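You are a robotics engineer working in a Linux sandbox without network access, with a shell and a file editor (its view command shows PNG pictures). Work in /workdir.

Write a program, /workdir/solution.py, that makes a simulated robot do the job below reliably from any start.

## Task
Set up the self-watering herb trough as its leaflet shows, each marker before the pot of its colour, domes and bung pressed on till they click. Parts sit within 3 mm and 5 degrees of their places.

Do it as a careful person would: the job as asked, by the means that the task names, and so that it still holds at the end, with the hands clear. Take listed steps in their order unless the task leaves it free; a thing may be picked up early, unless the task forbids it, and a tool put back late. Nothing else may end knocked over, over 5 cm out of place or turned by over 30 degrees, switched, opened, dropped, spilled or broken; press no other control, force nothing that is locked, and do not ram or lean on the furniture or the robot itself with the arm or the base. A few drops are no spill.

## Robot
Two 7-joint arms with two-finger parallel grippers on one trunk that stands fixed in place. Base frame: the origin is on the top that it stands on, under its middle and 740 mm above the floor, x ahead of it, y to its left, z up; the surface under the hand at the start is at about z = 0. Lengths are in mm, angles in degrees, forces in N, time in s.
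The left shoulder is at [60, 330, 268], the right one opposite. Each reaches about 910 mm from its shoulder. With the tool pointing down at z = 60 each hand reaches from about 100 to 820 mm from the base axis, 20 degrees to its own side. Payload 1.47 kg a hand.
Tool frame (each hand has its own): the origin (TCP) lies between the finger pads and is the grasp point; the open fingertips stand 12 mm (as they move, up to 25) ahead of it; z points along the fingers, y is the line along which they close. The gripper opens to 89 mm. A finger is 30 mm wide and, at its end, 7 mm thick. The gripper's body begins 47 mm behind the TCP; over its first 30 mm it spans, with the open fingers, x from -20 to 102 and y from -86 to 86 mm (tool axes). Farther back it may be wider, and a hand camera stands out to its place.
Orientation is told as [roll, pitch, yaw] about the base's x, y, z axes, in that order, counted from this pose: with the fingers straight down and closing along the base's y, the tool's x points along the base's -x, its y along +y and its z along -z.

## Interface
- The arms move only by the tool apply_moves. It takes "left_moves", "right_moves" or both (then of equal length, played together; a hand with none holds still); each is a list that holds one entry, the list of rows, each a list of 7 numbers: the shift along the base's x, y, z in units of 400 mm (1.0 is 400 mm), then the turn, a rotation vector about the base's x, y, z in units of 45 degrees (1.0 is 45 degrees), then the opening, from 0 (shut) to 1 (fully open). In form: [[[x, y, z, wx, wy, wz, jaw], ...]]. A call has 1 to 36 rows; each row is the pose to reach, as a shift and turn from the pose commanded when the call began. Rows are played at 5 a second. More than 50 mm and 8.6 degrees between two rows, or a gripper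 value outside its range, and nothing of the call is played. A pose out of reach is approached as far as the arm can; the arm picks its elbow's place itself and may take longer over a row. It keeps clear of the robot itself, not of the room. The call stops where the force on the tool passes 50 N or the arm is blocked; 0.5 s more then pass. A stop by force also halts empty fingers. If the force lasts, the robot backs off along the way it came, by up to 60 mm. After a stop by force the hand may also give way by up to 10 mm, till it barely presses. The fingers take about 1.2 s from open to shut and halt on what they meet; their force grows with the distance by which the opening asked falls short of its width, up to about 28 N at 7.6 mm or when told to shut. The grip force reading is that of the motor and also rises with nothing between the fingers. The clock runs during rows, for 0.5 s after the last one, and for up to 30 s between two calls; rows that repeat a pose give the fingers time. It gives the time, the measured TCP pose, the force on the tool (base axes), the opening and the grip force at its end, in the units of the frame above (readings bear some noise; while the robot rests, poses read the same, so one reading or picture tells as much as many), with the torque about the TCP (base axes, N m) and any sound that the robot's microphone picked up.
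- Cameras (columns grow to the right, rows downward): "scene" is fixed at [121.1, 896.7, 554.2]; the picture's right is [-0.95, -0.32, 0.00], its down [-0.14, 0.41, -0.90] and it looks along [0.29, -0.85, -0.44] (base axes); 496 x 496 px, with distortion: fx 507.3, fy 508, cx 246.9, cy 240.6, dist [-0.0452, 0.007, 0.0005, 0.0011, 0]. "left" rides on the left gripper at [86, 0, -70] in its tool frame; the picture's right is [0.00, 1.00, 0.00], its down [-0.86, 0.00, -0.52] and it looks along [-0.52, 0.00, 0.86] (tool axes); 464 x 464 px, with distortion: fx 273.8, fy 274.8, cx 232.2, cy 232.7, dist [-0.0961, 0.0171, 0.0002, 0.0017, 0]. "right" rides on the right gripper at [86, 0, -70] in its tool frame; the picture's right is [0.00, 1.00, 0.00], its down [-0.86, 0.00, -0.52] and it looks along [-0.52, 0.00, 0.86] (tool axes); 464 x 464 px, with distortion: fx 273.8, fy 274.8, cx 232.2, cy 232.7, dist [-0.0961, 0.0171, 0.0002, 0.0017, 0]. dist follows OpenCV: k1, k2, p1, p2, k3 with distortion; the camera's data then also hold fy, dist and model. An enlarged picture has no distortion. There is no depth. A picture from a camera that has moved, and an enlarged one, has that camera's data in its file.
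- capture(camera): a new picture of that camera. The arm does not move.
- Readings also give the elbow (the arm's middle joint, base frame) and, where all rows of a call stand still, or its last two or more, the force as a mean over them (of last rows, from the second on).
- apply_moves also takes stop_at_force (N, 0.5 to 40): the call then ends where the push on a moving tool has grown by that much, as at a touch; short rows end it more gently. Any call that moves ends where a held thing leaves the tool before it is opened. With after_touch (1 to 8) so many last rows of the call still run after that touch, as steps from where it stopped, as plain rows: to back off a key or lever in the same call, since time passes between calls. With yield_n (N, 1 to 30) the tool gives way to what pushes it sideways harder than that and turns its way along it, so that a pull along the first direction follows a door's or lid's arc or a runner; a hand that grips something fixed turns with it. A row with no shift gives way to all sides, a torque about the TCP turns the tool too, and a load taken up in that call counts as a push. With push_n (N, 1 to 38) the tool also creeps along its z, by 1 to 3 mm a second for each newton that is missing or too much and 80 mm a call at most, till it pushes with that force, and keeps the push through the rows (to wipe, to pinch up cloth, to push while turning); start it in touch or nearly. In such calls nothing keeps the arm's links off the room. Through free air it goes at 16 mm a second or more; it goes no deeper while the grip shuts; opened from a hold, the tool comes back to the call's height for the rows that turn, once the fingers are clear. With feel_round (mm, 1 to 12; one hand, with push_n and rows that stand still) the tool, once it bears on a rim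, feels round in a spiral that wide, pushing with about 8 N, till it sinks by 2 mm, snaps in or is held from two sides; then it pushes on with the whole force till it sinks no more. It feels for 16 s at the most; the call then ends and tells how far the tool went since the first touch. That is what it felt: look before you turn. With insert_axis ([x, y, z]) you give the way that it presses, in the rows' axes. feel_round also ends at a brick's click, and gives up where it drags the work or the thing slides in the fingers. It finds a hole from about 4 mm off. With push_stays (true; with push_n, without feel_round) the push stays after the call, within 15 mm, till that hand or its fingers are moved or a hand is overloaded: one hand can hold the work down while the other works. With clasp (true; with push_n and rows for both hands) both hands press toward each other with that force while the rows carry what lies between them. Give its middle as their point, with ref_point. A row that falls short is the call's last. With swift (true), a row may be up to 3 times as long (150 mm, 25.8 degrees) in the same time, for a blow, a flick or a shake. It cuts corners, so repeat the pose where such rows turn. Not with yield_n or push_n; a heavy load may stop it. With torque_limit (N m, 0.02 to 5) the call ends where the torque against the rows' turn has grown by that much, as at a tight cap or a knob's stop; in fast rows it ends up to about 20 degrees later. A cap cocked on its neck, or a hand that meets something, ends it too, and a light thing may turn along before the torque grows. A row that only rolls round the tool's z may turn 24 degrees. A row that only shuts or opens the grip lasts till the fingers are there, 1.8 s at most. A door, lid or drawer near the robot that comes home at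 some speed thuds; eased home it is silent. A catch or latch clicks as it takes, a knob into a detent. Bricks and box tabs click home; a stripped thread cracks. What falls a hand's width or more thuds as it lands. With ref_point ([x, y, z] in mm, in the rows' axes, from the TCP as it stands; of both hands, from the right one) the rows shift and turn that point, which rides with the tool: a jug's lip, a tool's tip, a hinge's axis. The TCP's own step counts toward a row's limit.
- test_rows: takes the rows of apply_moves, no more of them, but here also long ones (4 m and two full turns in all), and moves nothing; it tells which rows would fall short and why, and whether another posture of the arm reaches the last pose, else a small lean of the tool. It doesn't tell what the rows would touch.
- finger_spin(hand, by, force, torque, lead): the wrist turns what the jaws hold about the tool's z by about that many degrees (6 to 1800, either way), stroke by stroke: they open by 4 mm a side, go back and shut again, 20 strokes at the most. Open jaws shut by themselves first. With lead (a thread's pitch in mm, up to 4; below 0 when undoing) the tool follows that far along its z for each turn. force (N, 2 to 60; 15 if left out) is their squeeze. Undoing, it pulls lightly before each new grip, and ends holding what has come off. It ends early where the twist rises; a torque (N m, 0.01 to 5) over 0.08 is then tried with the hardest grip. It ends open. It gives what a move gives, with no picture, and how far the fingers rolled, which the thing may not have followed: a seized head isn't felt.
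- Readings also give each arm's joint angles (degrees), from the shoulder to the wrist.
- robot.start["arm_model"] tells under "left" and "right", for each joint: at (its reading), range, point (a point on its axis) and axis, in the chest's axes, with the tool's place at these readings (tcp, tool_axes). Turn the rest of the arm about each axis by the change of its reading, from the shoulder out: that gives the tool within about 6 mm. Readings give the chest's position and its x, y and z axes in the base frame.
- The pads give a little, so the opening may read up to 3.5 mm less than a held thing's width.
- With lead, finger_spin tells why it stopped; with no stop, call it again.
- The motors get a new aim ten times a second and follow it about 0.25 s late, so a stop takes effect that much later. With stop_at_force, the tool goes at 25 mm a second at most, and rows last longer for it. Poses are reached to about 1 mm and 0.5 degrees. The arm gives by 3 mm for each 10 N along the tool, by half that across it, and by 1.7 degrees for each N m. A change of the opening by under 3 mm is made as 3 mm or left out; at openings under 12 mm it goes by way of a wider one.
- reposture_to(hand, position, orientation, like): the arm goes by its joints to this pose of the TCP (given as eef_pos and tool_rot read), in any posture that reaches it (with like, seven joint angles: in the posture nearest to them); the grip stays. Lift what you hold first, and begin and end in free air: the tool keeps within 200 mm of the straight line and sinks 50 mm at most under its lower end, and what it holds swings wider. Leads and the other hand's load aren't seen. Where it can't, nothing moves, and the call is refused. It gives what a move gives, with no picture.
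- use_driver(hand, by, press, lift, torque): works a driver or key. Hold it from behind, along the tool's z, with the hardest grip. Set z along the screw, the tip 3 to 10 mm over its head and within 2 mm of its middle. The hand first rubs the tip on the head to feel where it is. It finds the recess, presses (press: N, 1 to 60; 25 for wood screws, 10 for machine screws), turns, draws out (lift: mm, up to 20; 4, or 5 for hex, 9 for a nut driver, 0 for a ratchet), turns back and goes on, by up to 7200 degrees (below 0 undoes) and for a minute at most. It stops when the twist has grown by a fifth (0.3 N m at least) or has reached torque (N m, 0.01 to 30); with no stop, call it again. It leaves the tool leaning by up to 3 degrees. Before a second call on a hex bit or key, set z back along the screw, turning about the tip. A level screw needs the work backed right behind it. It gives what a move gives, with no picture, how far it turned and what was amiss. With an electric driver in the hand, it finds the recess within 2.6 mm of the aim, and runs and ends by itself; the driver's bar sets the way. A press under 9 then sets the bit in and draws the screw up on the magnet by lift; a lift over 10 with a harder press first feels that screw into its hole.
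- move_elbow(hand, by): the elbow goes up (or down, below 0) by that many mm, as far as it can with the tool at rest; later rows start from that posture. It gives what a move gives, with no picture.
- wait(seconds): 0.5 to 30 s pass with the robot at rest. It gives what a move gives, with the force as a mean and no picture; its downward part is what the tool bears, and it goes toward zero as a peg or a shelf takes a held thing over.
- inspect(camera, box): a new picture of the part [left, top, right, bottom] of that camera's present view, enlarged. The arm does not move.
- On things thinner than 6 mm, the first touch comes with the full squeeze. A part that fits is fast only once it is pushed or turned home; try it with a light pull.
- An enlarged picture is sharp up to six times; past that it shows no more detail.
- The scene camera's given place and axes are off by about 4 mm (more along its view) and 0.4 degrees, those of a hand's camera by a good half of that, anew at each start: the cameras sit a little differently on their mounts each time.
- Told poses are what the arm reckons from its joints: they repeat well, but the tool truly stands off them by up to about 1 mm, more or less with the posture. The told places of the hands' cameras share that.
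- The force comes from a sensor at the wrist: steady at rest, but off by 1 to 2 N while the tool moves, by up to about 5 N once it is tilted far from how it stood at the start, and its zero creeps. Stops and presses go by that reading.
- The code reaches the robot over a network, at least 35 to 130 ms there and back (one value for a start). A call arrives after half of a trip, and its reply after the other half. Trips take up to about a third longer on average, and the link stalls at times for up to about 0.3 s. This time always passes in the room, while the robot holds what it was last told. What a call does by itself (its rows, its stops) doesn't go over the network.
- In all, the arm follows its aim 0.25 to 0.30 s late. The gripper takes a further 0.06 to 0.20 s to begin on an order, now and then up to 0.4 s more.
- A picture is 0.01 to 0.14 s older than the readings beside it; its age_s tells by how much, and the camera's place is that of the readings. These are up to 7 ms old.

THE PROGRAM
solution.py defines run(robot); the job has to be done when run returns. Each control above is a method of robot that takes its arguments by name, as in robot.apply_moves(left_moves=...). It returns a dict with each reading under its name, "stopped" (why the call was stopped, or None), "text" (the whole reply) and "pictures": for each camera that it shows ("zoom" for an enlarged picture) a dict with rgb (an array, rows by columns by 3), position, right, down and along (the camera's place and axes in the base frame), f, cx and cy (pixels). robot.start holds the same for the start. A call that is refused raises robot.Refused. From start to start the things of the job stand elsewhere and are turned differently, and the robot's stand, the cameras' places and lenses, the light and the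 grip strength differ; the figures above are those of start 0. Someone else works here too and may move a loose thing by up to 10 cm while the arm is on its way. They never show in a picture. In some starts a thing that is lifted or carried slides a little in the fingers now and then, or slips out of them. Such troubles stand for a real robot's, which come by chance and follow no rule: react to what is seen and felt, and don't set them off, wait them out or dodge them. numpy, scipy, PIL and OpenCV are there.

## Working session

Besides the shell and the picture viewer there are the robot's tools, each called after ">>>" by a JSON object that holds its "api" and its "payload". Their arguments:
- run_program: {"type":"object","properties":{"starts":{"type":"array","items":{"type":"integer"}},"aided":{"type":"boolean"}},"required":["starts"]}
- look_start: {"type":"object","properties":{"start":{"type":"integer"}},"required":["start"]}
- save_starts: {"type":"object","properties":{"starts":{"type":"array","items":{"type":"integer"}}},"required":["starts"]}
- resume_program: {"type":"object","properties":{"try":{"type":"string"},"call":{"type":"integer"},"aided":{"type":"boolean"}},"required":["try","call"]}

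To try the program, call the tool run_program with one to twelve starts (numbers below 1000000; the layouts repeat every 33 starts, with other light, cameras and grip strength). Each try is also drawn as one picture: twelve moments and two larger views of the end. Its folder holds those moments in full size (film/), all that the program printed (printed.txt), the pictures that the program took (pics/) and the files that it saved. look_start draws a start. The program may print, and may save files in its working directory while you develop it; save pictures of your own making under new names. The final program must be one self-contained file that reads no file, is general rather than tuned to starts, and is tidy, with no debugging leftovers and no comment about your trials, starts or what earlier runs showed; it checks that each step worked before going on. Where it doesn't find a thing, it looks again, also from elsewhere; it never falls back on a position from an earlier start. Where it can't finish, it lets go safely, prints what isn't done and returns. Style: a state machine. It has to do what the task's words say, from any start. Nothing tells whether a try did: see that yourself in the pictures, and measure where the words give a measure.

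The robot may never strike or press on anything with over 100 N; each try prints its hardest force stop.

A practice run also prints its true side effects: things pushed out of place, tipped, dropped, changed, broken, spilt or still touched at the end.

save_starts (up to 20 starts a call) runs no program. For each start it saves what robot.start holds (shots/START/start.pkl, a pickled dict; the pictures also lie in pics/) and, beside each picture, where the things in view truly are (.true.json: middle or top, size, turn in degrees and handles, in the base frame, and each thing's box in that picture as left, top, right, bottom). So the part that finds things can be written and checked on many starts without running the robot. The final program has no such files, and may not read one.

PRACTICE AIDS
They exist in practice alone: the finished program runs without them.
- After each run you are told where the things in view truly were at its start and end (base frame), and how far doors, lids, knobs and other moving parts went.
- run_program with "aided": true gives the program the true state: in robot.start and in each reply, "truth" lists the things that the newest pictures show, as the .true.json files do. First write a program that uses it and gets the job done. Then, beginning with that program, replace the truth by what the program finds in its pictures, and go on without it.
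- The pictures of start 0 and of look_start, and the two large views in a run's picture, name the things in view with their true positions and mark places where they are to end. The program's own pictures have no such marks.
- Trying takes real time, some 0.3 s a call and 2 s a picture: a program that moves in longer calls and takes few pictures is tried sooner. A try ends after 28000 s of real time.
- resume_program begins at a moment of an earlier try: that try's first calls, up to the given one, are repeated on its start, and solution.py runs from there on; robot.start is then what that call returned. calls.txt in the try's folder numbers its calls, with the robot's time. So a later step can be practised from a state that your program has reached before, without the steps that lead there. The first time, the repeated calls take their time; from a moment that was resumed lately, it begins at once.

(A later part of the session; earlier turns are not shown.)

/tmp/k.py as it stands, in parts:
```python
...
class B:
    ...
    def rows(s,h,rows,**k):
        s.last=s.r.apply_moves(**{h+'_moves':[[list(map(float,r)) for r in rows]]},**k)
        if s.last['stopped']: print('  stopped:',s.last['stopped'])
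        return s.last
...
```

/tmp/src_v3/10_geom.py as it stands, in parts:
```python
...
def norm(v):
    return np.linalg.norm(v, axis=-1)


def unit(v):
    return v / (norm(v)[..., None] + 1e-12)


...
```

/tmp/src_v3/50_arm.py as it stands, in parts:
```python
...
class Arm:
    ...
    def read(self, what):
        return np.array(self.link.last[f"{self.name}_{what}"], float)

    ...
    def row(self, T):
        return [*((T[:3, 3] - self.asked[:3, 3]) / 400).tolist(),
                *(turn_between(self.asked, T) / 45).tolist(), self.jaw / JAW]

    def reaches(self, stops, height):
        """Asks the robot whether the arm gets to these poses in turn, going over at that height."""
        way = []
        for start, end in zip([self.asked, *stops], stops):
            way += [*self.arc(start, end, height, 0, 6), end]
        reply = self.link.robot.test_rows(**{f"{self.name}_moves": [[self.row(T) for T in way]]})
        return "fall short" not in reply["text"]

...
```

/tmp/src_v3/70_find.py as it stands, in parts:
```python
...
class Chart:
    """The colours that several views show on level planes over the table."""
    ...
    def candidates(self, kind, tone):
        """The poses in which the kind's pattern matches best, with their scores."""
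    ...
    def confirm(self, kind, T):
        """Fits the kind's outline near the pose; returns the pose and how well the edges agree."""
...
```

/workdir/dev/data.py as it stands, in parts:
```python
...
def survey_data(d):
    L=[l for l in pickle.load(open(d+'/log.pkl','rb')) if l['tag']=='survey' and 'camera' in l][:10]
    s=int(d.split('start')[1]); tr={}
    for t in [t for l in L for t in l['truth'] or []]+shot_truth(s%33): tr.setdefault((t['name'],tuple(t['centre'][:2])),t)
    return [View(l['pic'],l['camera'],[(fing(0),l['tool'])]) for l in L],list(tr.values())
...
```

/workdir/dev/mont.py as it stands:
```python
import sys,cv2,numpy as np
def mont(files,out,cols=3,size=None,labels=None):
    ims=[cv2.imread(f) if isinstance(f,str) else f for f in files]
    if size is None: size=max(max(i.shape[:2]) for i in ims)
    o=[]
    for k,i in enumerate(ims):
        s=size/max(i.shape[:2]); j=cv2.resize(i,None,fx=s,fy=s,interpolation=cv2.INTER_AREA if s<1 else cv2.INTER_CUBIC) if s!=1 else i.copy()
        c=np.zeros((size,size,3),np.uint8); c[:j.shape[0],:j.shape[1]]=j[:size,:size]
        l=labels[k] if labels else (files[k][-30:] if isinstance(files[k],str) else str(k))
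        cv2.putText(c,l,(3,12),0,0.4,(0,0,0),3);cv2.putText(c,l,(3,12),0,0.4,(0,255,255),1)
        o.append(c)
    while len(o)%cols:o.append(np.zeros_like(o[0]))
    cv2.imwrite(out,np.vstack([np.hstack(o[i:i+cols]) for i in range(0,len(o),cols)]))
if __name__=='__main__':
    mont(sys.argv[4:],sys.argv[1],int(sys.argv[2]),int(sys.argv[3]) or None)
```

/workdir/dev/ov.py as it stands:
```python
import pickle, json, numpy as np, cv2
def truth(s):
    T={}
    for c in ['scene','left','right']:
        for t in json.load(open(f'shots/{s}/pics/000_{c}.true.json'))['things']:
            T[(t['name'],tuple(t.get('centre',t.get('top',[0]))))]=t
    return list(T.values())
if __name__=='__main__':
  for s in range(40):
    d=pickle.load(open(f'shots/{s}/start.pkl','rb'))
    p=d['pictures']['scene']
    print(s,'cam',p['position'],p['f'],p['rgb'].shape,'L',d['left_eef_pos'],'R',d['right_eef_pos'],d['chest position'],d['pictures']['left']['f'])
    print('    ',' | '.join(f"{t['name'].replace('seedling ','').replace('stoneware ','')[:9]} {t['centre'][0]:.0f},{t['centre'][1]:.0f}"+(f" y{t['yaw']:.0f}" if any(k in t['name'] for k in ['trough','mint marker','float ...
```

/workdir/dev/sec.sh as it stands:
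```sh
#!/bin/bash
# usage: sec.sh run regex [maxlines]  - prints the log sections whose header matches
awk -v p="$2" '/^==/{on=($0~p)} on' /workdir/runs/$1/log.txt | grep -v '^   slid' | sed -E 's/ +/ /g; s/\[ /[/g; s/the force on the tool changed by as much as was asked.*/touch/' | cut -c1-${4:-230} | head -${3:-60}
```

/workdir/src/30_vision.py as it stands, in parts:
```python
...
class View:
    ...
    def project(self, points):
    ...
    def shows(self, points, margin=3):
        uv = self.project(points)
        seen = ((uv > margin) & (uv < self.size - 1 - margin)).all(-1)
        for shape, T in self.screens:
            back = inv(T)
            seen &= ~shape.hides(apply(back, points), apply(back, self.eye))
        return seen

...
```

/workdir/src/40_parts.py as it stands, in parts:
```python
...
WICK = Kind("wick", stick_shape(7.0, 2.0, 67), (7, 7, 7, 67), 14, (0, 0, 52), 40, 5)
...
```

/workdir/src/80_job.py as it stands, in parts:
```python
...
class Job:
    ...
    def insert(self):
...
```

>>> {"api": "run_program", "payload": {"starts": [105,108,114], "aided": true}}

```text
start 105: the program ran to its end; ended at 765 s after 413 calls; force stops 0; side effects: none; picture: runs/021_start105/film.png
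truly, at the start (base frame, mm): stoneware trough middle [109.0, -169.0, 27.0], turned 13.0 degrees; trough deck middle [368.0, -119.0, 10.0], turned -101.0 degrees; wick stick middle [169.0, 198.0, 39.0], turned -74.0 degrees; basil seedling pot middle [359.0, 100.0, 38.0], turned -51.0 degrees; basil marker middle [199.0, -555.0, 29.0], turned -96.0 degrees; wick stick middle [183.0, 150.0, 39.0], turned -74.0 degrees; mint seedling pot middle [375.0, 342.0, 38.0], turned 154.0 degrees; mint marker middle [216.0, -396.0, 29.0], turned -96.0 degrees; wick stick middle [197.0, 102.0, 39.0], turned -74.0 degrees; thyme seedling pot middle [379.0, 237.0, 38.0], turned -111.0 degrees; thyme marker middle [208.0, -475.0, 29.0], turned -96.0 degrees; level float middle [211.0, 54.0, 48.0], turned -74.0 degrees; seedling dome middle [199.0, -715.0, 32.0], turned -23.0 degrees; seedling dome middle [331.0, -493.0, 32.0], turned -140.0 degrees; seedling dome middle [398.0, -673.0, 32.0], turned 166.0 degrees; filler bung middle [313.0, -351.0, 11.0], turned -128.0 degrees
truly, at the end (base frame, mm): stoneware trough middle [109.0, -169.0, 27.0], turned 13.0 degrees; trough deck middle [75.0, -209.0, 63.0], turned 171.0 degrees; wick stick middle [169.0, 198.0, 39.0], turned -74.0 degrees; basil seedling pot middle [359.0, 100.0, 38.0], turned -51.0 degrees; basil marker middle [199.0, -555.0, 29.0], turned -96.0 degrees; wick stick middle [183.0, 150.0, 39.0], turned -74.0 degrees; mint seedling pot middle [375.0, 342.0, 38.0], turned 154.0 degrees; mint marker middle [216.0, -396.0, 29.0], turned -96.0 degrees; wick stick middle [197.0, 102.0, 39.0], turned -74.0 degrees; thyme seedling pot middle [379.0, 237.0, 38.0], turned -111.0 degrees; thyme marker middle [208.0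, -475.0, 29.0], turned -96.0 degrees; level float middle [211.0, 54.0, 48.0], turned -74.0 degrees; seedling dome middle [199.0, -715.0, 32.0], turned -23.0 degrees; seedling dome middle [331.0, -493.0, 32.0], turned -140.0 degrees; seedling dome middle [398.0, -673.0, 32.0], turned 166.0 degrees; filler bung middle [313.0, -351.0, 11.0], turned -128.0 degrees
Not done: deck, wick, wick, wick, float, bung, basil pot, mint pot, thyme pot, basil marker, mint marker, thyme marker, dome, dome, dome
|de [stopped in row 23 (right hand): the held thing left the tool] carry>check_grip check_grip>back_off back_off>survey incomplete incomplete choose>survey incomplete incomplete choose>survey incomplete incomplete choose>survey incomplete incomplete choose>survey incomplete incomplete choose>survey incomplete incomplete choose>survey incomplete incomplete choose>finish real 673

start 108: the program ran to its end; ended at 421 s after 266 calls; force stops 0; side effects: none; picture: runs/021_start108/film.png
truly, at the start (base frame, mm): stoneware trough middle [256.0, 88.0, 27.0], turned -113.0 degrees; trough deck middle [465.0, 53.0, 10.0], turned -97.0 degrees; wick stick middle [205.0, 476.0, 39.0], turned -88.0 degrees; basil seedling pot middle [262.0, 585.0, 38.0], turned -115.0 degrees; basil marker middle [237.0, -366.0, 29.0], turned -98.0 degrees; wick stick middle [207.0, 426.0, 39.0], turned -88.0 degrees; mint seedling pot middle [476.0, 326.0, 38.0], turned -166.0 degrees; mint marker middle [259.0, -207.0, 29.0], turned -98.0 degrees; wick stick middle [208.0, 376.0, 39.0], turned -88.0 degrees; thyme seedling pot middle [308.0, 355.0, 38.0], turned -90.0 degrees; thyme marker middle [248.0, -287.0, 29.0], turned -98.0 degrees; level float middle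 [210.0, 326.0, 48.0], turned -88.0 degrees; seedling dome middle [394.0, -274.0, 32.0], turned -107.0 degrees; seedling dome middle [441.0, -160.0, 32.0], turned -45.0 degrees; seedling dome middle [521.0, -271.0, 32.0], turned -36.0 degrees; filler bung middle [114.0, -161.0, 11.0], turned 96.0 degrees
truly, at the end (base frame, mm): stoneware trough middle [256.0, 88.0, 27.0], turned -113.0 degrees; trough deck middle [257.0, 89.0, 50.0], turned -113.0 degrees; basil seedling pot middle [310.0, 177.0, 86.0], turned 160.0 degrees; basil marker middle [260.0, 199.0, 72.0], turned -113.0 degrees; wick stick middle [279.0, 105.0, 42.0], turned 174.0 degrees; mint seedling pot middle [280.0, 105.0, 86.0], turned 111.0 degrees; mint marker middle [259.0, -207.0, 29.0], turned -98.0 degrees; wick stick middle [249.0, 33.0, 42.0], turned -157.0 degrees; thyme seedling pot middle [250.0, 33.0, 86.0], turned -173.0 degrees; thyme marker middle [248.0, -287.0, 29.0], turned -98.0 degrees; level float middle [237.0, -31.0, 51.0], turned -156.0 degrees; seedling dome middle [394.0, -274.0, 32.0], turned -107.0 degrees; seedling dome middle [441.0, -160.0, 32.0], turned -45.0 degrees; seedling dome middle [521.0, -271.0, 32.0], turned -36.0 degrees; filler bung middle [193.0, -10.0, 51.0], turned 13.0 degrees
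Not done: mint marker, thyme marker, dome, dome, dome
|de |wi |wi |wi |fl |bu [fell short] |bpo |mpo |tpo |bma(c4) choose>finish real 426

start 114: the program ran to its end; ended at 164 s after 107 calls; force stops 0; side effects: none; picture: runs/021_start114/film.png
truly, at the start (base frame, mm): stoneware trough middle [262.0, 132.0, 27.0], turned -85.0 degrees; trough deck middle [430.0, 125.0, 10.0], turned -90.0 degrees; wick stick middle [301.0, 514.0, 39.0], turned -69.0 degrees; basil seedling pot middle [211.0, 559.0, 38.0], turned 164.0 degrees; basil marker middle [205.0, -247.0, 29.0], turned -92.0 degrees; wick stick middle [318.0, 468.0, 39.0], turned -69.0 degrees; mint seedling pot middle [451.0, 333.0, 38.0], turned -90.0 degrees; mint marker middle [211.0, -87.0, 29.0], turned -92.0 degrees; wick stick middle [336.0, 421.0, 39.0], turned -69.0 degrees; thyme seedling pot middle [73.0, 132.0, 38.0], turned -76.0 degrees; thyme marker middle [208.0, -167.0, 29.0], turned -92.0 degrees; level float middle [354.0, 374.0, 48.0], turned -69.0 degrees; seedling dome middle [52.0, -184.0, 32.0], turned -125.0 degrees; seedling dome middle [538.0, -243.0, 32.0], turned 174.0 degrees; seedling dome middle [382.0, -287.0, 32.0], turned -159.0 degrees; filler bung middle [151.0, -39.0, 11.0], turned 171.0 degrees
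truly, at the end (base frame, mm): stoneware trough middle [262.0, 132.0, 27.0], turned -85.0 degrees; trough deck middle [263.0, 132.0, 50.0], turned -85.0 degrees; wick stick middle [268.0, 234.0, 42.0], turned -124.0 degrees; basil seedling pot middle [211.0, 559.0, 38.0], turned 164.0 degrees; basil marker middle [205.0, -247.0, 29.0], turned -92.0 degrees; wick stick middle [318.0, 468.0, 39.0], turned -69.0 degrees; mint seedling pot middle [451.0, 333.0, 38.0], turned -90.0 degrees; mint marker middle [211.0, -87.0, 29.0], turned -92.0 degrees; wick stick middle [275.0, 157.0, 42.0], turned -79.0 degrees; thyme seedling pot middle [73.0, 132.0, 38.0], turned -76.0 degrees; thyme marker middle [208.0, -167.0, 29.0], turned -92.0 degrees; level float middle [354.0, 374.0, 48.0], turned -69.0 degrees; seedling dome middle [52.0, -184.0, 32.0], turned -125.0 degrees; seedling dome middle [538.0, -243.0, 32.0], turned 174.0 degrees; seedling dome middle [382.0, -287.0, 32.0], turned -159.0 degrees; filler bung middle [151.0, -39.0, 11.0], turned 171.0 degrees
Not done: wick, float, bung, basil pot, mint pot, thyme pot, basil marker, mint marker, thyme marker, dome, dome, dome
|de |wi |wi choose>finish real 163
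```

```bash
cd /workdir; dev/sec.sh 021_start105 . 22 260; echo ------; tail -32 runs/021_start108/log.txt | grep -v slid | cut -c1-330; echo -----; tail -16 runs/021_start114/log.txt | cut -c1-330
```

```text
== deck t=46.2 right cost 1.64 w 54 lean 10 polar [398. 36. 118.] [173. 64. 24.] q [-27. -34. 1. 119. 0. 95. -1.]
 sight trough #0 at [108.6 -169.3 -0.7] d [-0.5 0.3 -0.7] [-0. 0. 0.] sc 0.86 sh 0.95 TRUE err [-0.3 -0.3 -1.2] tilt 0.1/0
 sight deck #1 at [368.2 -119.9 -1.3] d [0.6 -0.3 -1.3] [-0. -0. -0.] sc 0.96 sh 0.97 TRUE err [0.2 -0.9 -1.3] tilt 0.0/0
 there deck 0.89
 r 68.5 n1 {'stop_at_force': 8} err [-0.3 -0.3 0. ] [0. 0. 0.3] F [0.1 -0.2 0.5] op 69.5 0.0
 held deck #2 at [367.6 -119.2 68.5] d [-0.2 0. -0.3] [-0. -0. 0.1] sc 0.82 sh 0.85 TRUE err [-0.5 -0.2 -1.5] tilt 0.1/0
 r 79.1 n24 err [0.1 0. 59.9] [-0.2 0.2 -0.1] F [0.1 -0.4 0.3] op 46.0 0.0 stopped in row 23 (right hand): the held thing left the tool; the commanded pose is now the measured one
 >>> carry -> check_grip t=81.0
 >>> check_grip -> back_off t=82.2
 >>> back_off -> survey t=85.3
 stock False trough(109,-169,-167) leaflet(594,-209,-92) basilpot(357,100,-0) mintpot(374,341,-0) thymepot(378,238,-0) dome(398,-673,0) dome(199,-714,-0) dome(330,-492,-0) float(211,54,0) bung(313,-351,-0) basilmarker(199,-555,85) mintmarker(214,-395,84) thyme
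 stock False trough(109,-169,-167) leaflet(594,-209,-92) basilpot(358,100,0) mintpot(374,342,-0) thymepot(378,237,0) dome(398,-673,0) dome(198,-715,0) dome(331,-492,-0) float(211,54,0) bung(313,-351,0) basilmarker(198,-555,84) mintmarker(215,-395,83) thymemark
 >>> choose -> survey t=172.6
 stock False trough(109,-169,-167) leaflet(594,-209,-92) basilpot(357,100,-0) mintpot(374,341,-0) thymepot(378,238,-0) dome(398,-673,0) dome(199,-714,-0) dome(330,-492,-0) float(210,54,0) bung(313,-351,-0) basilmarker(198,-554,84) mintmarker(215,-396,83) thyme
 stock False trough(109,-169,-167) leaflet(594,-209,-92) basilpot(357,100,-0) mintpot(374,342,0) thymepot(378,237,0) dome(398,-673,0) dome(198,-715,-0) dome(331,-492,-0) float(211,54,0) bung(313,-351,-0) basilmarker(198,-554,84) mintmarker(215,-396,83) thymema
 >>> choose -> survey t=268.9
 stock False trough(109,-169,-167) leaflet(594,-209,-92) basilpot(358,100,-0) mintpot(374,341,0) thymepot(379,237,0) dome(398,-673,-0) dome(199,-715,-0) dome(331,-493,0) float(211,54,0) bung(313,-351,-0) basilmarker(198,-555,85) mintmarker(214,-395,84) thymema
 stock False trough(117,-167,-167) leaflet(594,-209,-92) basilpot(358,100,-0) mintpot(374,342,-0) thymepot(378,237,0) dome(398,-673,-0) dome(198,-715,-0) dome(330,-493,0) float(211,54,0) bung(313,-351,-0) basilmarker(198,-555,84) mintmarker(214,-396,83) thymem
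 >>> choose -> survey t=364.2
 stock False trough(109,-170,-167) leaflet(594,-209,-92) basilpot(358,100,-0) mintpot(374,341,-0) thymepot(379,238,0) dome(398,-673,0) dome(200,-715,-0) dome(331,-493,-0) float(210,55,0) bung(313,-351,-0) basilmarker(199,-555,86) mintmarker(214,-396,85) thymem
 stock False trough(109,-169,-167) leaflet(594,-209,-92) basilpot(358,100,-0) mintpot(374,342,-0) thymepot(379,237,0) dome(398,-673,0) dome(199,-715,-0) dome(331,-492,-0) float(210,54,0) bung(313,-351,0) basilmarker(198,-555,84) mintmarker(215,-396,84) thymema
 >>> choose -> survey t=460.3
------
   test right hand would fall short: row 13, 14 (row 13: the arm would meet the robot's body; short by 34.0 mm and 68.0 degrees; no clear posture reaches the last pose from here; it does with the tool turned by [-5.0, 14.0, -4.0] degrees about the base axes)
   test every row is in reach
== basil marker t=371.5 right cost 4.32 w 46 lean 25 polar [190. -11.   2.] [565.  68. -91.] q [-44. -14.  -1. 103.  -0.  90.   0.]
   sight marker #67 at [ 237.1 -365.8    4.1] d [ 0.4 -1.7 -0.9] [-0.  -1.   0.7] sc 0.95 sh 0.99 TRUE err [-0.4  0.2 -0.9] tilt 1.0/1
   there marker 0.97
     r 380.2 n1 {'stop_at_force': 8} err [0.  0.2 0.1] [-0.  -0.2 -0.1] F [-0.5  0.8  0.5] op 61.6 0.0
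   held marker #68 at [ 237.5 -366.1   74.1] d [ 1.1 -0.1 -0. ] [-0.3 -2.3  0. ] sc 0.97 sh 1.00 TRUE err [-0.5  0.  -0.9] tilt 2.3/1
   sight deck #69 at [257.9  89.7  40. ] d [ 1.3 -0.  -0. ] [-0.  -0.1 -0.2] sc 0.60 sh 0.72 TRUE err [ 0.9  0.7 -0. ] tilt 0.1/0
   held marker #70 at [258.3 198.6 133.6] d [ 1.  -0.4  0.1] [-0.7 -1.6  0.2] sc 0.94 sh 1.00 TRUE err [-0.3 -0.6 -1.4] tilt 1.1/2
   held marker #71 at [259.6 200.5  67.7] d [0.5 0.5 0.2] [ 0.  -0.1 -0.2] sc 0.53 sh 0.83 TRUE err [ 0.2  0.2 -0.3] tilt 1.8/1
   sight deck #72 at [258.   89.7  40. ] d [0. 0. 0.] [0. 0. 0.] sc 0.00 sh 0.00 TRUE err [1.  0.7 0. ] tilt 0.0/0
     r 396.3 n11 {'stop_at_force': 11} err [-0.2  0.4  4.1] [-0.2  0.3 -0. ] F [-1.4 -0.2  0.8] op 46.0 23.4 stopped in row 13 (right hand): the force on the tool changed by as much as was asked; the commanded pose now lies on the row's line, as far along as the tool got
   in [-0.5  0.2 -0.9]
   sight deck #73 at [258.4  89.6  40.2] d [ 0.4 -0.1  0.2] [-0.  -0.1  0. ] sc 0.71 sh 0.71 TRUE err [1.4 0.6 0.2] tilt 0.1/0
   sight marker #74 at [260.2 198.6  47.3] d [-0.7 -0.6 -0.9] [-0.3  0.3  0.5] sc 0.70 sh 0.86 TRUE err [ 0.3 -0.3 -0.7] tilt 0.3/0
   off marker [-0.7  0.3 -0.9] tilt 0.9 TRUE err [ 0.8 -0.6  0.1] tilt 0.8/0
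   test right hand would fall short: row 13, 14 (row 13: the arm would meet the robot's body; short by 14.0 mm and 51.0 degrees; another posture of the arm reaches the last pose)
   test right hand would fall short: row 13, 14 (row 13: the arm would meet the robot's body; short by 14.0 mm and 53.0 degrees; another posture of the arm reaches the last pose)
   test left hand would fall short: row 10, 11, 12, 13, 14 (row 10: the arm would meet the robot's body; short by 30.0 mm and 137.0 degrees; another posture of the arm reaches the last pose)
   test right hand would fall short: row 11, 12, 13, 14 (row 11: the arm would meet the robot's body; short by 20.0 mm and 87.0 degrees; another posture of the arm reaches the last pose)
   test left hand would fall short: row 10, 11, 12, 13, 14 (row 10: the arm would meet the robot's body; short by 30.0 mm and 137.0 degrees; another posture of the arm reaches the last pose)
   test right hand would fall short: row 11, 12, 13, 14 (row 11: the arm would meet the robot's body; short by 21.0 mm and 92.0 degrees; another posture of the arm reaches the last pose)
   test left hand would fall short: row 4, 5, 6, 7, 8, 9, 10, 11, 12, 13, 14 (row 4: joint 7 at its end (1 is at the shoulder); short by 68.0 mm and 61.0 degrees; another posture of the arm reaches the last pose)
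   test left hand would fall short: row 10, 11, 12, 13, 14 (row 10: the arm would meet the robot's body; short by 29.0 mm and 135.0 degrees; another posture of the arm reaches the last pose)
   test right hand would fall short: row 6, 7, 8, 9, 10, 11, 12, 13, 14 (row 6: the arm would meet the robot's body; short by 63.0 mm and 33.0 degrees; another posture of the arm reaches the last pose)
   test left hand would fall short: row 4, 5, 6, 7, 8, 9, 10, 11, 12, 13, 14 (row 4: joint 7 at its end (1 is at the shoulder); short by 69.0 mm and 61.0 degrees; another posture of the arm reaches the last pose)
   test right hand would fall short: row 6, 11, 12, 13, 14 (row 6: the arm would meet the robot's body; short by 52.0 mm and 27.0 degrees; another posture of the arm reaches the last pose)
   test left hand would fall short: row 10, 11, 12, 13, 14 (row 10: the arm would meet the robot's body; short by 30.0 mm and 138.0 degrees; another posture of the arm reaches the last pose)
  >>> choose -> finish t=419.4
-----
     l 139.5 n1 {'stop_at_force': 8} err [-0.2 -0.1 -0.6] [ 0.   0.  -0.2] F [ 0.1 -0.2  0.1] op 30.1 0.1
   slid wick #15 at [336.1 420.7  74.4] d [-0.6  0.4 -1. ] [-0.1 -0.2  0. ] sc 0.77 sh 0.96 TRUE err [-0.  -0.2 -1.1] tilt 0.3/0
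   held wick #16 at [336.5 420.5  75.1] d [-0.3  0.2 -0.3] [ 0.1 -0.   0. ] sc 0.75 sh 0.95 TRUE err [ 0.4 -0.5 -0.4] tilt 0.1/0
   sight deck #17 at [262.8 131.1  38.4] d [-1.2  0.1 -1.6] [-0.   0.2 -0.1] sc 0.89 sh 0.86 TRUE err [-0.1  0.1 -1.6] tilt 0.2/0
   slid wick #17 at [275.  156.7 101.3] d [-0.6  0.6 -1.3] [-0.2 -0.4  0. ] sc 0.63 sh 0.96 TRUE err [-0.3  0.  -1.2] tilt 0.7/0
   held wick #18 at [275.4 156.4 102.2] d [-0.2  0.3 -0.4] [ 0.  -0.1  0. ] sc 0.63 sh 0.95 TRUE err [ 0.3 -0.4 -0.3] tilt 0.4/0
   slid wick #18 at [273.9 156.6  53.3] d [-0.6  0.6 -1.3] [-0.2 -0.4  0. ] sc 0.69 sh 0.95 TRUE err [-0.2  0.7 -1.2] tilt 0.2/0
   held wick #19 at [274.3 156.2  54.3] d [-0.1  0.2 -0.3] [ 0.  -0.1 -0. ] sc 0.67 sh 0.94 TRUE err [ 0.5  0.2 -0.2] tilt 0.3/0
   sight deck #20 at [263.6 131.4  39.1] d [ 0.9  0.3 -0.9] [-0.2 -0.  -0. ] sc 0.88 sh 0.95 TRUE err [ 0.6  0.4 -0.9] tilt 0.2/0
     l 154.7 n22 {'stop_at_force': 11} err [ 0.8 -0.5  5.5] [0.3 0.3 0.1] F [0.  0.1 0.6] op 14.1 19.0 stopped in row 23 (left hand): the force on the tool changed by as much as was asked; the commanded pose now lies on the row's line, as far along as the tool got
   in [ 0.4 -0.1  0.5]
   sight deck #21 at [263.3 131.4  38.8] d [-0.3  0.2 -1.2] [-0.2  0.1  0. ] sc 0.77 sh 0.81 TRUE err [ 0.3 -0.5 -1.2] tilt 0.2/0
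   sight wick #22 at [275.1 156.3   7. ] d [ 0.1 -0.2  0.3] [-0.1  0.   0. ] sc 0.62 sh 0.86 TRUE err [ 0.2 -0.5 -1.5] tilt 0.3/0
   off wick [ 0.1 -0.1  0.3] tilt 0.1 TRUE err [ 0.2 -0.5 -1.5] tilt 0.3/0
   test right hand would fall short: row 5, 6, 7, 8, 9, 10, 11, 12, 13, 14 (row 5: the arm would meet the robot's body; short by 70.0 mm and 133.0 degrees; another posture of the arm reaches the last pose)
  >>> choose -> finish t=164.2
```

View /workdir/runs/021_start105/film.png

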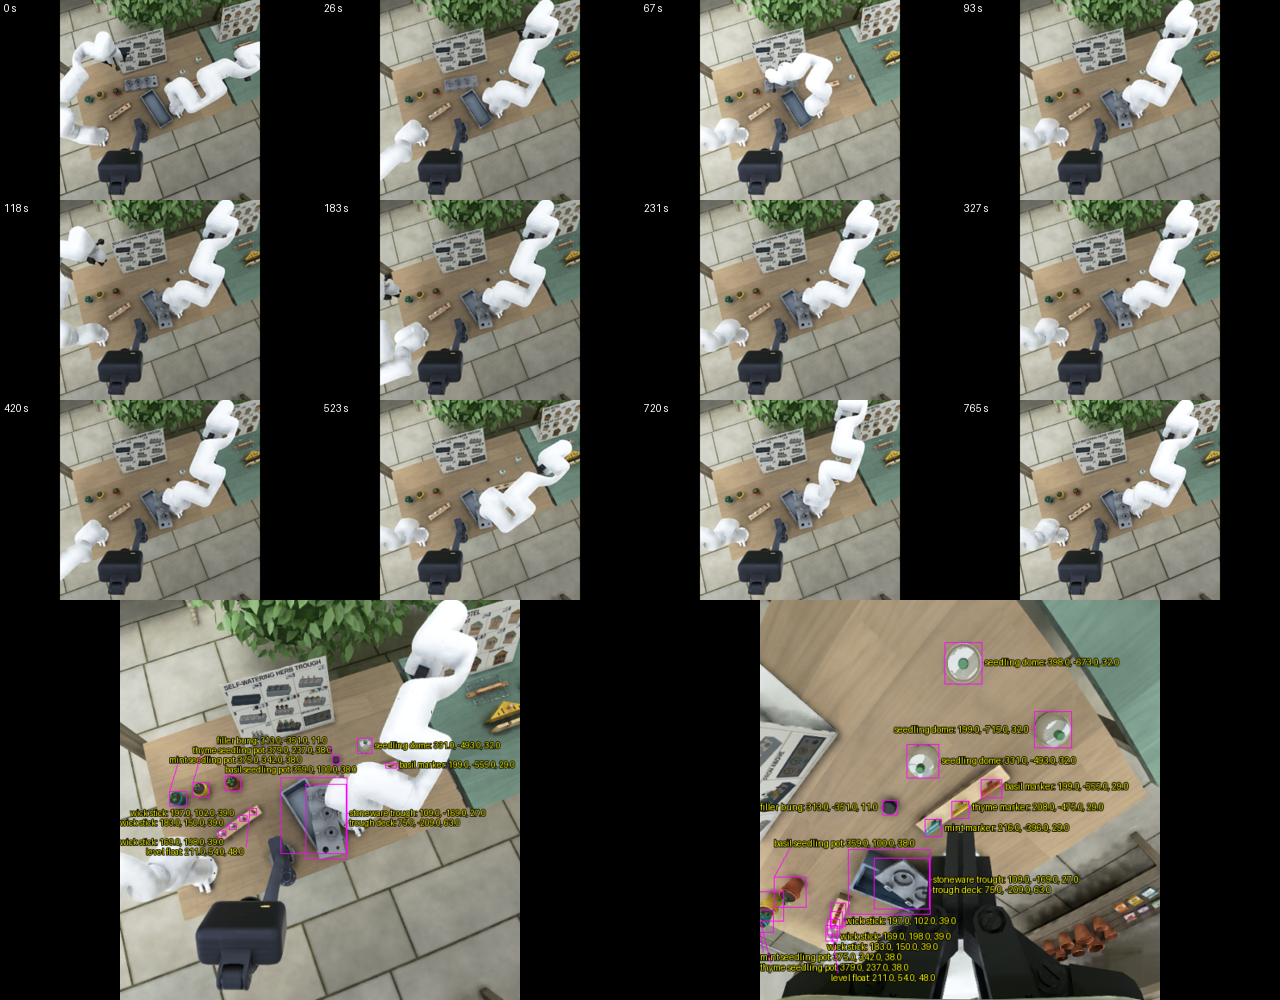

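```bash
cd /workdir; grep -n "stock" runs/021_start114/log.txt | cut -c1-700; grep -n "stock" runs/016_start114/log.txt | head -1| cut -c1-700; grep "^==" runs/021_start114/log.txt; grep "^==" runs/021_start108/log.txt | tail -4; grep "^==" runs/016_start108/log.txt | tail -8;  grep -c test runs/021_start108/log.txt; grep "test.*short" runs/021_start108/log.txt | head -3 | cut -c1-300; sed -n 1,12p runs/016_start105/log.txt | cut -c1-260; sed -n 38,52p runs/021_start105/calls.txt | cut -c1-200
```

```text
1:   stock True trough(263,131,-85) deck(431,124,-90) leaflet(596,123,-90) basilpot(212,558,0) mintpot(452,333,-0) thymepot(73,132,-0) dome(538,-242,0) dome(382,-286,-0) dome(53,-184,-0) float(355,373,-0) bung(152,-40,0) basilmarker(206,-246,87) mintmarker(211,-86,86) thymemarker(209,-167,87) wick(337,420,-0) wick(302,513,0) wick(-43,-327,0)
1:   stock False trough(263,131,-85) deck(431,124,-90) leaflet(595,123,-90) basilpot(212,559,0) mintpot(451,332,-0) thymepot(72,133,0) dome(538,-243,0) dome(383,-286,0) dome(53,-183,-0) float(355,374,-0) bung(152,-40,0) basilmarker(206,-246,86) mintmarker(211,-86,85) thymemarker(209,-166,88) wick(336,420,0) wick(-42,-326,0)
== deck t=64.0 left cost 2.19 w 54 lean -12 polar [424. -26.  71.] [277. -40.  90.] q [-111.  -17.   -3.  106.   -1.   91.    1.]
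== wick t=106.1 left cost 0.43 w 14 lean -0 polar [303.  37.  -7.] [229. -25.  -0.] q [-44. -14.  -1. 103.  -0.  91.   0.]
== wick t=132.0 left cost 0.43 w 14 lean -0 polar [291.  18. -48.] [277. -39.  -1.] q [  3. -50.  22. 167.  19.  62. -16.]
== basil pot t=269.9 left cost 0.42 w 60 lean -0 polar [324.  52.  -7.] [293. -32.  -6.] q [-47. -14.   1. 103.   0.  91.  -0.]
== mint pot t=297.2 left cost 0.50 w 60 lean -0 polar [415.  -1.   1.] [313. -46. -37.] q [  5. -35.  26. 156.  17.  57. -22.]
== thyme pot t=325.9 left cost 0.41 w 60 lean -0 polar [248.   6.  -6.] [351. -57. -25.] q [ 15. -30.  29. 152.  17.  56. -52.]
== basil marker t=371.5 right cost 4.32 w 46 lean 25 polar [190. -11.   2.] [565.  68. -91.] q [-44. -14.  -1. 103.  -0.  90.   0.]
== wick t=126.6 left cost 0.69 w 14 lean 10 polar [178.  33.  12.] [317. -46.  -7.] q [  0. -24.  31. 150.  12.  61. -17.]
== wick t=156.3 left cost 1.00 w 14 lean 10 polar [158.  17.  -2.] [355. -57.   5.] q [  5. -20.  40. 144.  12.  62. -17.]
== float t=189.8 left cost 0.93 w 12 lean 10 polar [153.  -2.   2.] [405. -64.  -4.] q [  5. -14.  50. 138.  12.  61.  -6.]
== bung t=230.7 right cost 2.23 w 32 lean 10 polar [183.  73.   2.] [348.  67. -74.] q [-41. -14.  -4. 103.  -1.  91.   1.]
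== basil pot t=280.2 left cost 0.42 w 60 lean -0 polar [323.  52.  -7.] [293. -31.  -6.] q [-46. -14.   0. 103.   0.  91.  -0.]
== mint pot t=307.8 left cost 0.50 w 60 lean -0 polar [415.  -1.   1.] [312. -46. -38.] q [  5. -35.  25. 156.  17.  57. -22.]
== thyme pot t=335.2 left cost 0.41 w 60 lean -0 polar [248.   6.  -6.] [351. -57. -25.] q [ 16. -31.  28. 152.  17.  57. -51.]
== basil marker t=373.1 right cost 1.43 w 46 lean 10 polar [184. -11.   3.] [565.  70.  88.] q [-43. -14.  -2. 103.  -0.  91.   0.]
28
   test right hand would fall short: row 6, 7, 8, 9, 10, 11, 12, 13, 14 (row 6: joint 7 at its end (1 is at the shoulder); short by 14.0 mm and 30.0 degrees; another posture of the arm reaches the last pose)
   test left hand would fall short: row 6, 7, 8, 9, 10, 11, 12, 13, 14 (row 6: joint 7 at its end (1 is at the shoulder); short by 4.0 mm and 10.0 degrees; another posture of the arm reaches the last pose)
   test right hand would fall short: row 13, 14 (row 13: the arm would meet the robot's body; short by 32.0 mm and 64.0 degrees; another posture of the arm reaches the last pose)
   stock True trough(109,-169,-167) deck(368,-120,-101) leaflet(594,-209,-92) basilpot(358,100,-0) mintpot(375,341,-0) thymepot(379,238,0) dome(398,-673,-0) dome(199,-714,-0) dome(330,-492,-0) float(211,54,0) bung(313,-351,-0) basilmarker(198,-554,85) mintmark
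== deck t=46.2 right cost 1.64 w 54 lean 10 polar [398.  36. 118.] [174.  64.  24.] q [-27. -34.   1. 119.   1.  95.  -1.]
   sight deck #0 at [ 367.9 -120.1   -1.1] d [ 0.3 -0.6 -1.1] [-0.1 -0.   0.1] sc 0.96 sh 0.97 TRUE err [-0.1 -1.  -1.1] tilt 0.1/0
     r 69.3 n1 {'stop_at_force': 8} err [-0.  -0.2 -0.2] [0.  0.1 0.2] F [-0.1 -0.3  0.6] op 69.5 0.1
   slid deck #0 at [ 367.6 -119.6   68.9] d [-0.1  0.  -0.3] [-0.1 -0.  -0.1] sc 0.83 sh 0.83 TRUE err [ 0.6 -0.5 -1.1] tilt 0.4/0
   held deck #1 at [ 367.6 -119.6   68.9] d [-0.1  0.1 -0.3] [-0.1 -0.  -0.1] sc 0.83 sh 0.82 TRUE err [ 0.6 -0.5 -1.1] tilt 0.4/0
   sight trough #2 at [ 113.3 -168.7   -1.9] d [ 4.3  0.4 -1.9] [-0.1  0.   0. ] sc 0.85 sh 0.94 TRUE err [ 4.4  0.3 -2.4] tilt 0.1/0
   slid deck #2 at [ 109.2 -169.   107.7] d [ 0.   0.1 -0.3] [-0.   0.  -0.1] sc 0.80 sh 0.86 TRUE err [ 0.2 -0.  -1.3] tilt 0.2/0
   held deck #3 at [ 109.2 -169.   107.7] d [ 0.   0.1 -0.3] [-0.   0.  -0.1] sc 0.80 sh 0.86 TRUE err [ 0.2 -0.  -1.3] tilt 0.2/0
   slid deck #3 at [ 113.8 -169.    59.3] d [ 0.   0.1 -0.3] [-0.1  0.  -0.1] sc 0.83 sh 0.89 TRUE err [-0.2  0.  -0.7] tilt 0.3/0
   held deck #4 at [ 113.8 -169.    59.3] d [ 0.   0.1 -0.3] [-0.1  0.  -0.1] sc 0.83 sh 0.89 TRUE err [-0.2  0.  -0.7] tilt 0.3/0
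     r 83.4 n11 {'stop_at_force': 11} err [ 1.3  0.7 13.8] [ 0.4 -1.  -0. ] F [-0.6 -0.4 -0.3] op 52.0 16.8 stopped in row 9 (right hand): the force on the tool changed by as much as was asked; the commanded pose now lies on the row's line, as far along as the
38 66.7 s apply_moves
39 66.8 s capture
40 68.5 s apply_moves
41 70.3 s apply_moves
42 71.7 s apply_moves
43 73.2 s apply_moves
44 73.3 s capture
45 79.1 s apply_moves
46 81.0 s apply_moves
47 82.2 s apply_moves
48 83.8 s apply_moves
49 85.3 s apply_moves
50 87.5 s apply_moves
51 93.0 s apply_moves
52 93.1 s capture
```

```bash
cd /workdir; cat dev/findtest.py dev/data.py dev/dv.py; awk '/^== basil marker/{on=1} on' runs/016_start108/log.txt | grep -v slid | head -8 | cut -c1-420
```

```text
import sys,time; sys.path.insert(0,'/workdir/dev')
import dv
from data import *
C=[]
dv.note=lambda tag,kind,herb,T,c,e: C.append((kind,herb,T,c,e))
ORDER=[(TROUGH,'',1),(DECK,'',1),(LEAFLET,'',1)]+[(POT,h,1) for h in HERBS]+[(DOME,'',3),(FLOAT,'',1),(BUNG,'',1)]+[(MARKER,h,1) for h in HERBS]+[(WICK,'',3)]
ST={}
for a in sys.argv[1:]:
    V,tr=survey_data(a) if '/' in a else shot_data(int(a))
    t0=time.time(); ch=Chart(V,np.array([(60,330),(60,-330),(0,0)])); taken=[]; out=[]
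    for kind,herb,n in ORDER:
        C.clear(); f=ch.find(kind,herb,n,taken); taken+=f
        tt=[tpose(t) for t in tr if (kind_of(t['name']) is kind or kind is LEAFLET and 'leaflet' in t['name']) and herb in t['name']]
        st=ST.setdefault(kind.name+' '+herb,([],[],[]))
        for _,_,T,c,e in C:
            if not tt: continue
            d=min(gap(T,t) for t in tt)
            if d<8: st[0].append((c,e)); st[2].append(d)
            elif d>20 and len(tt)>=n: st[1].append((c*e,c,e,a[-7:],T[:2,3].round()))
        if kind is LEAFLET and not tt: out.append(f"leaflet? {[(p.pose[:2,3].round(),round(yaw_of(p.pose))) for p in f]} {np.array(sorted([c[3:] for c in C],key=lambda x:-x[0]*x[1])[:2]).ravel()}"); continue
        for t in tt:
            m=[p for p in f if gap(p.pose,t)<8 and (not kind.period or abs(wrap(yaw_of(p.pose)-yaw_of(t),kind.period))<8)]
            if not m: out.append(f"MISS {herb} {kind.name} {t[:2,3]} {yaw_of(t):.0f} got {[(p.pose[:2,3].round(),round(yaw_of(p.pose))) for p in f]}")
    print(a[-12:],round(time.time()-t0,1),len(taken),*out,flush=True)
for k,(g,b,d) in ST.items():
    if g: print(f"{k:13s} true colour {np.min(g,0)[0]:.2f}/{np.median(g,0)[0]:.2f} edges {np.min(g,0)[1]:.2f}/{np.median(g,0)[1]:.2f} prod {np.prod(g,1).min():.2f} err {np.median(d):.1f}/{max(d):.1f} | false",*[f"{x[1]:.2f}x{x[2]:.2f}@{x[3]}{x[4]}" for x in sorted(b,key=lambda x:-x[0])[:2]])
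import sys; sys.path.insert(0,'/workdir/dev')
from dv import *
import os
from ov import truth as shot_truth
NAMES={'stoneware trough':TROUGH,'trough deck':DECK,'wick stick':WICK,'level float':FLOAT,'filler bung':BUNG,'seedling dome':DOME}
def kind_of(n): return NAMES.get(n) or (POT if n.endswith('seedling pot') else MARKER if n.endswith('marker') else None)
def tpose(t): return standing(*t['centre'][:2],t['foot_top_z'][0],t['yaw'])
def fing(op): return Blocky([np.zeros((0,6))],finger_boxes(op)+[((-20,-86,-100),(58,86,-47))])
def survey_data(d):
    L=[l for l in pickle.load(open(d+'/log.pkl','rb')) if l['tag']=='survey' and 'camera' in l][:10]
    s=int(d.split('start')[1]); tr={}
    for t in [t for l in L for t in l['truth'] or []]+shot_truth(s%33): tr.setdefault((t['name'],tuple(t['centre'][:2])),t)
    return [View(l['pic'],l['camera'],[(fing(0),l['tool'])]) for l in L],list(tr.values())
def shot_data(s):
    class R: start=pickle.load(open(f'/workdir/shots/{s}/start.pkl','rb'))
    l=Link(R); A=[Arm(l,n) for n in('left','right')]
    return [View(R.start['pictures'][a.name],a.tool@MOUNT,[(fing(JAW),a.tool)]) for a in A],shot_truth(s)
"""dev helpers on top of the sources"""
import sys,pickle,glob,json
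sys.path.insert(0,'/workdir/dev')
for f in sorted(glob.glob('/workdir/src/[0-9]*.py')): exec(compile(open(f).read(),f,'exec'))
from mont import mont
from scipy.optimize import least_squares
np.set_printoptions(precision=2,suppress=True,linewidth=200)
_a=np.radians(31.12); NOM=pose((85.6,0,-69.8),np.array([[0,1,0],[-np.cos(_a),0,-np.sin(_a)],[-np.sin(_a),0,np.cos(_a)]]).T)
def told(p):
    u,s,vt=np.linalg.svd(np.array([p['right'],p['down'],p['along']]).T); return pose(p['position'],u@vt)
def draw(v,items,s=2,crop=None):
    im=cv2.resize(np.ascontiguousarray(v.rgb[:,:,::-1]),None,fx=s,fy=s,interpolation=cv2.INTER_CUBIC)
    for sh,T in items:
        for u in v.trace(sh,T)[1]: cv2.circle(im,tuple(int(x) for x in ((u+.5)*s-.5)*8),7,(255,0,255),-1,cv2.LINE_AA,3)
    return im
def fitdims(make,par,obs,reaches=(1.5,1,.7,.5,.4),free=None,loose=(9,9,9,5,5,5),pdof=range(6)):
    """obs: list of [views,T]; jointly fits dims and the poses"""
    free=free or list(par); par=dict(par); pdof=list(pdof)
    for reach in reaches:
        sh=make(par); A=[];B=[]
        for oi,(views,T) in enumerate(obs):
            for v in views:
                eye=apply(inv(T),v.eye); e0=sh.outline(eye)
                pts,uv,n=v.trace(sh,T)
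                if len(pts)<10: continue
                loc=apply(inv(T),pts); sc=np.median(v.scale(pts))
                off,ok=nearest_edges(v,uv,n,max(1.2,reach*sc))
                pull=np.stack([((v.project(pts+.1*a)-uv)*n).sum(1)*10 for a in np.eye(3)],1)
                J=np.zeros((len(pts),len(free)+6*len(obs)))
                from scipy.spatial import cKDTree
                for k,name in enumerate(free):
                    p2=dict(par);p2[name]+=.002; e2=make(p2).outline(eye)[:,:3]
                    d,i=cKDTree(e2).query(loc); D=(e2[i]-loc)/.002; D[d>.01]=0
                    J[:,k]=((D@T[:3,:3].T)*pull).sum(1)
                J[:,len(free)+6*oi:len(free)+6*oi+6]=np.c_[pull,np.cross(pts-T[:3,3],pull)*np.pi/180]*np.isin(np.arange(6),pdof)
                A.append(J[ok]/sc);B.append(off[ok]/sc)
        A=np.vstack(A);B=np.concatenate(B);x=np.zeros(A.shape[1])
        for _ in range(8):
            w=1/(1+((B-A@x)/(.25*reach))**2); x=np.linalg.solve((A.T*w)@A+.05*np.eye(len(x)),(A.T*w)@B)
        for k,name in enumerate(free): par[name]+=x[k]
        for oi,o in enumerate(obs): d=x[len(free)+6*oi:][:6]; o[1]=moved(o[1],d[:3],d[3:])
    print({k:round(float(v),2) for k,v in par.items()},'med',np.median(np.abs(B-A@x)).round(3))
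    return par
KN={k.name:k for k in (TROUGH,DECK,WICK,FLOAT,BUNG,POT,MARKER,DOME)}
def views_of(l): return [View(p,c,[(KN[s].shape if isinstance(s,str) else Blocky([np.zeros((0,6))],[(a-.3,b+.3) for a,b in s]),t) for s,t in sc]) for p,c,sc in l['views']]
def load(run): return pickle.load(open(glob.glob(f'/workdir/runs/{run}*/log.pkl')[0],'rb'))
== basil marker t=373.1 right cost 1.43 w 46 lean 10 polar [184. -11.   3.] [565.  70.  88.] q [-43. -14.  -2. 103.  -0.  91.   0.]
   sight marker #58 at [ 237.4 -365.6    4.2] d [ 0.7 -1.4 -0.8] [-0.1 -1.2  0.3] sc 0.94 sh 1.00 TRUE err [-0.1  0.4 -0.8] tilt 1.2/1
     r 381.1 n1 {'stop_at_force': 8} err [-0.2  0.1 -0.2] [ 0.1  0.1 -0.1] F [-0.7  0.6  0.7] op 62.0 0.2
   held marker #59 at [ 237.3 -366.    74.5] d [ 0.6 -0.3 -0.2] [-0.4 -1.9 -0.1] sc 0.95 sh 1.00 TRUE err [-0.5  0.2 -1.5] tilt 2.0/1
     r 397.2 n43  err [ 19.3 -20.4  10.1] [ 0.   0.  -4.9] F [-0.9  0.4  0.4] op 46.0 27.9 right hand out of reach, approached as far as the arm can: row 5 (row 5: the arm would meet the other arm; short by 5.0 mm and 1.0 degrees)
   sight deck #60 at [256.3  89.4  40.2] d [-0.6  0.3  0.2] [0.8 0.  0.1] sc 0.89 sh 0.92 TRUE err [-0.7  0.2  0.2] tilt 0.8/0
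   held marker #61 at [278.1 178.1 144.6] d [-0.7  0.5  0. ] [ 1.   1.5 -0.2] sc 0.93 sh 0.99 TRUE err [ 0.   0.2 -1.4] tilt 0.2/1
     r 398.5 n2  err [ 18.3 -18.6  73.7] [-1.  -0.1 -5.1] F [-0.6  0.5  0.3] op 46.0 27.6 right hand out of reach, approached as far as the arm can: row 1 (row 1: the arm would meet the other arm; short by 39.0 mm and 3.0 degrees)
```

```bash
cd /workdir; python - <<'E'
s=open('src/50_arm.py').read()
s=s.replace("""        reply = self.link.robot.test_rows(**{f"{self.name}_moves": [[self.row(T) for T in way]]})
""","""        rows = np.array([self.row(T) for T in way])
        for before, turn in zip(rows[:, 3:6], rows[1:, 3:6]):
            turn[:] = min(turn, turn - 360 / 45 * unit(turn), key=lambda way_round: norm(way_round - before))
        reply = self.link.robot.test_rows(**{f"{self.name}_moves": [rows.tolist()]})
""")
open('src/50_arm.py','w').write(s)
E
cat > /tmp/w.py <<'E'
import sys; sys.path.insert(0,'/workdir/dev')
import dv
from data import *
V,tr=survey_data('/workdir/runs/021_start114')
ch=Chart(V,np.array([(60,330),(60,-330),(0,0)]))
for T,c in ch.candidates(WICK,'wick')[:12]:
    T2,e=ch.confirm(WICK,T); print(T[:2,3],round(c,2),T2[:2,3],round(e,2))
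ims=[]
for v in V:
    p=np.array([318,468,40.]); 
    if v.shows(p[None])[0]:
        u=v.project(p).astype(int); im=cv2.copyMakeBorder(v.rgb[:,:,::-1],60,60,60,60,0)[u[1]:u[1]+120,u[0]:u[0]+120]; ims.append(cv2.resize(im,(300,300)))
cv2.imwrite('/tmp/a.png',np.hstack(ims))
E
python /tmp/w.py; time python dev/findtest.py runs/016_start1* runs/021* 2>&1 | cut -c1-250
```

```text
[693. 212.] 0.63 [689.29 205.77] 0.09
[543. 113.] 0.59 [545.93 107.59] 0.22
[660. 101.] 0.59 [662.43 101.02] 0.2
[675. 125.] 0.58 [674.7  125.71] 0.1
[693. 155.] 0.55 [696.11 153.37] 0.11
[693. 182.] 0.55 [693.38 182.82] 0.09
[693. 245.] 0.55 [696.7  247.68] 0.1
[339. 416.] 0.54 [336.75 419.92] 0.44
[540. -37.] 0.54 [541.52 -31.29] 0.16
[675. 344.] 0.54 [673.48 341.42] 0.1
[597.  20.] 0.53 [592.61  21.02] -0.1
[624.  56.] 0.52 [620.75  53.65] 0.01
016_start101 7.4 17 leaflet? [(array([594., -76.]), -90)] [0.57 0.73 0.44 0.5 ]
016_start103 6.9 17 leaflet? [(array([ 651., -212.]), -90)] [0.62 0.95 0.43 0.53]
016_start104 7.8 17 leaflet? [(array([644.,  -2.]), -90)] [0.43 0.51 0.49 0.41]
016_start105 7.3 17 leaflet? [(array([ 594., -209.]), -92)] [0.58 0.86 0.26 0.33]
016_start106 7.7 17 leaflet? [(array([598.,   6.]), -89)] [0.53 0.77 0.51 0.43]
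016_start108 6.5 17 leaflet? [(array([644.,  77.]), -90)] [0.48 0.77 0.46 0.44]
016_start110 6.4 17 leaflet? [(array([645.,  77.]), -90)] [0.46 0.8  0.33 0.41]
016_start111 6.0 17
016_start112 6.1 17 leaflet? [(array([635.,  20.]), -94)] [0.42 0.45 0.39 0.28]
016_start113 6.4 17 leaflet? [(array([ 644., -184.]), -90)] [0.6  0.76 0.41 0.44]
016_start114 6.8 16 leaflet? [(array([596., 124.]), -90)] [0.54 0.74 0.44 0.39] MISS  wick [318. 468.] -69 got [(array([336., 420.]), 0), (array([301., 514.]), 0)] MISS  wick [319. 468.] -69 got [(array([336., 420.]), 0), (array([301., 514.]), 0)]
016_start115 6.5 17 leaflet? [(array([ 650., -211.]), -90)] [0.49 0.94 0.27 0.4 ]
021_start105 6.6 17 leaflet? [(array([ 594., -209.]), -92)] [0.58 0.86 0.42 0.25]
021_start108 6.7 17 leaflet? [(array([644.,  77.]), -90)] [0.47 0.76 0.46 0.44]
021_start114 6.6 17 leaflet? [(array([596., 123.]), -90)] [0.54 0.75 0.43 0.48]
trough        true colour 0.65/0.74 edges 0.78/0.81 prod 0.51 err 0.6/2.0 | false 0.56x0.57@tart108[245.  64.] 0.59x0.53@tart112[288.   3.]
deck          true colour 0.91/0.93 edges 0.72/0.80 prod 0.67 err 0.7/1.5 | false 0.33x0.15@tart110[551. 245.] 0.26x0.13@tart113[ 381. -307.]
leaflet       true colour 0.56/0.56 edges 0.85/0.85 prod 0.48 err 1.1/1.1 | false 0.52x0.53@tart111[645. 241.] 0.24x0.08@tart111[-48. -61.]
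pot basil     true colour 0.38/0.58 edges 0.60/0.65 prod 0.23 err 1.2/3.0 | false 0.22x0.17@tart115[ 216. -607.] 0.19x0.17@tart103[ 278. -638.]
pot mint      true colour 0.40/0.58 edges 0.70/0.75 prod 0.28 err 1.0/3.3 | false 0.16x0.20@tart115[ 142. -465.] 0.19x0.16@tart114[184. -89.]
pot thyme     true colour 0.39/0.54 edges 0.63/0.69 prod 0.26 err 1.1/4.0 | false 0.18x0.14@tart115[ 180. -535.] 0.17x0.12@tart114[ 230. -165.]
dome          true colour 0.73/0.90 edges 0.29/0.40 prod 0.22 err 0.9/3.7 | false 0.10x0.17@tart105[ 218. -378.] 0.11x0.16@tart105[ 220. -375.]
float         true colour 0.55/0.66 edges 0.52/0.60 prod 0.33 err 1.2/3.2 | false 0.15x0.20@tart111[ 250. -264.] 0.14x0.16@tart110[ 232. -357.]
bung          true colour 0.92/0.95 edges 0.70/0.81 prod 0.67 err 1.1/3.5 | false 0.37x0.18@tart104[ 575. -254.] 0.24x0.09@tart101[673. 168.]
marker basil  true colour 0.68/0.83 edges 0.40/0.52 prod 0.32 err 1.3/4.2 | false
marker mint   true colour 0.52/0.71 edges 0.34/0.48 prod 0.18 err 1.7/3.4 | false 0.11x0.10@tart101[ 619. -308.] 0.11x-0.01@tart112[ 690. -214.]
marker thyme  true colour 0.56/0.76 edges 0.38/0.47 prod 0.26 err 1.6/2.5 | false
wick          true colour 0.43/0.86 edges 0.39/0.49 prod 0.17 err 0.8/3.6 | false 0.49x0.31@tart104[ 591. -237.] 0.60x0.14@tart104[647. 546.]
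real	1m43.355s
user	1m41.459s
sys	0m1.491s
```

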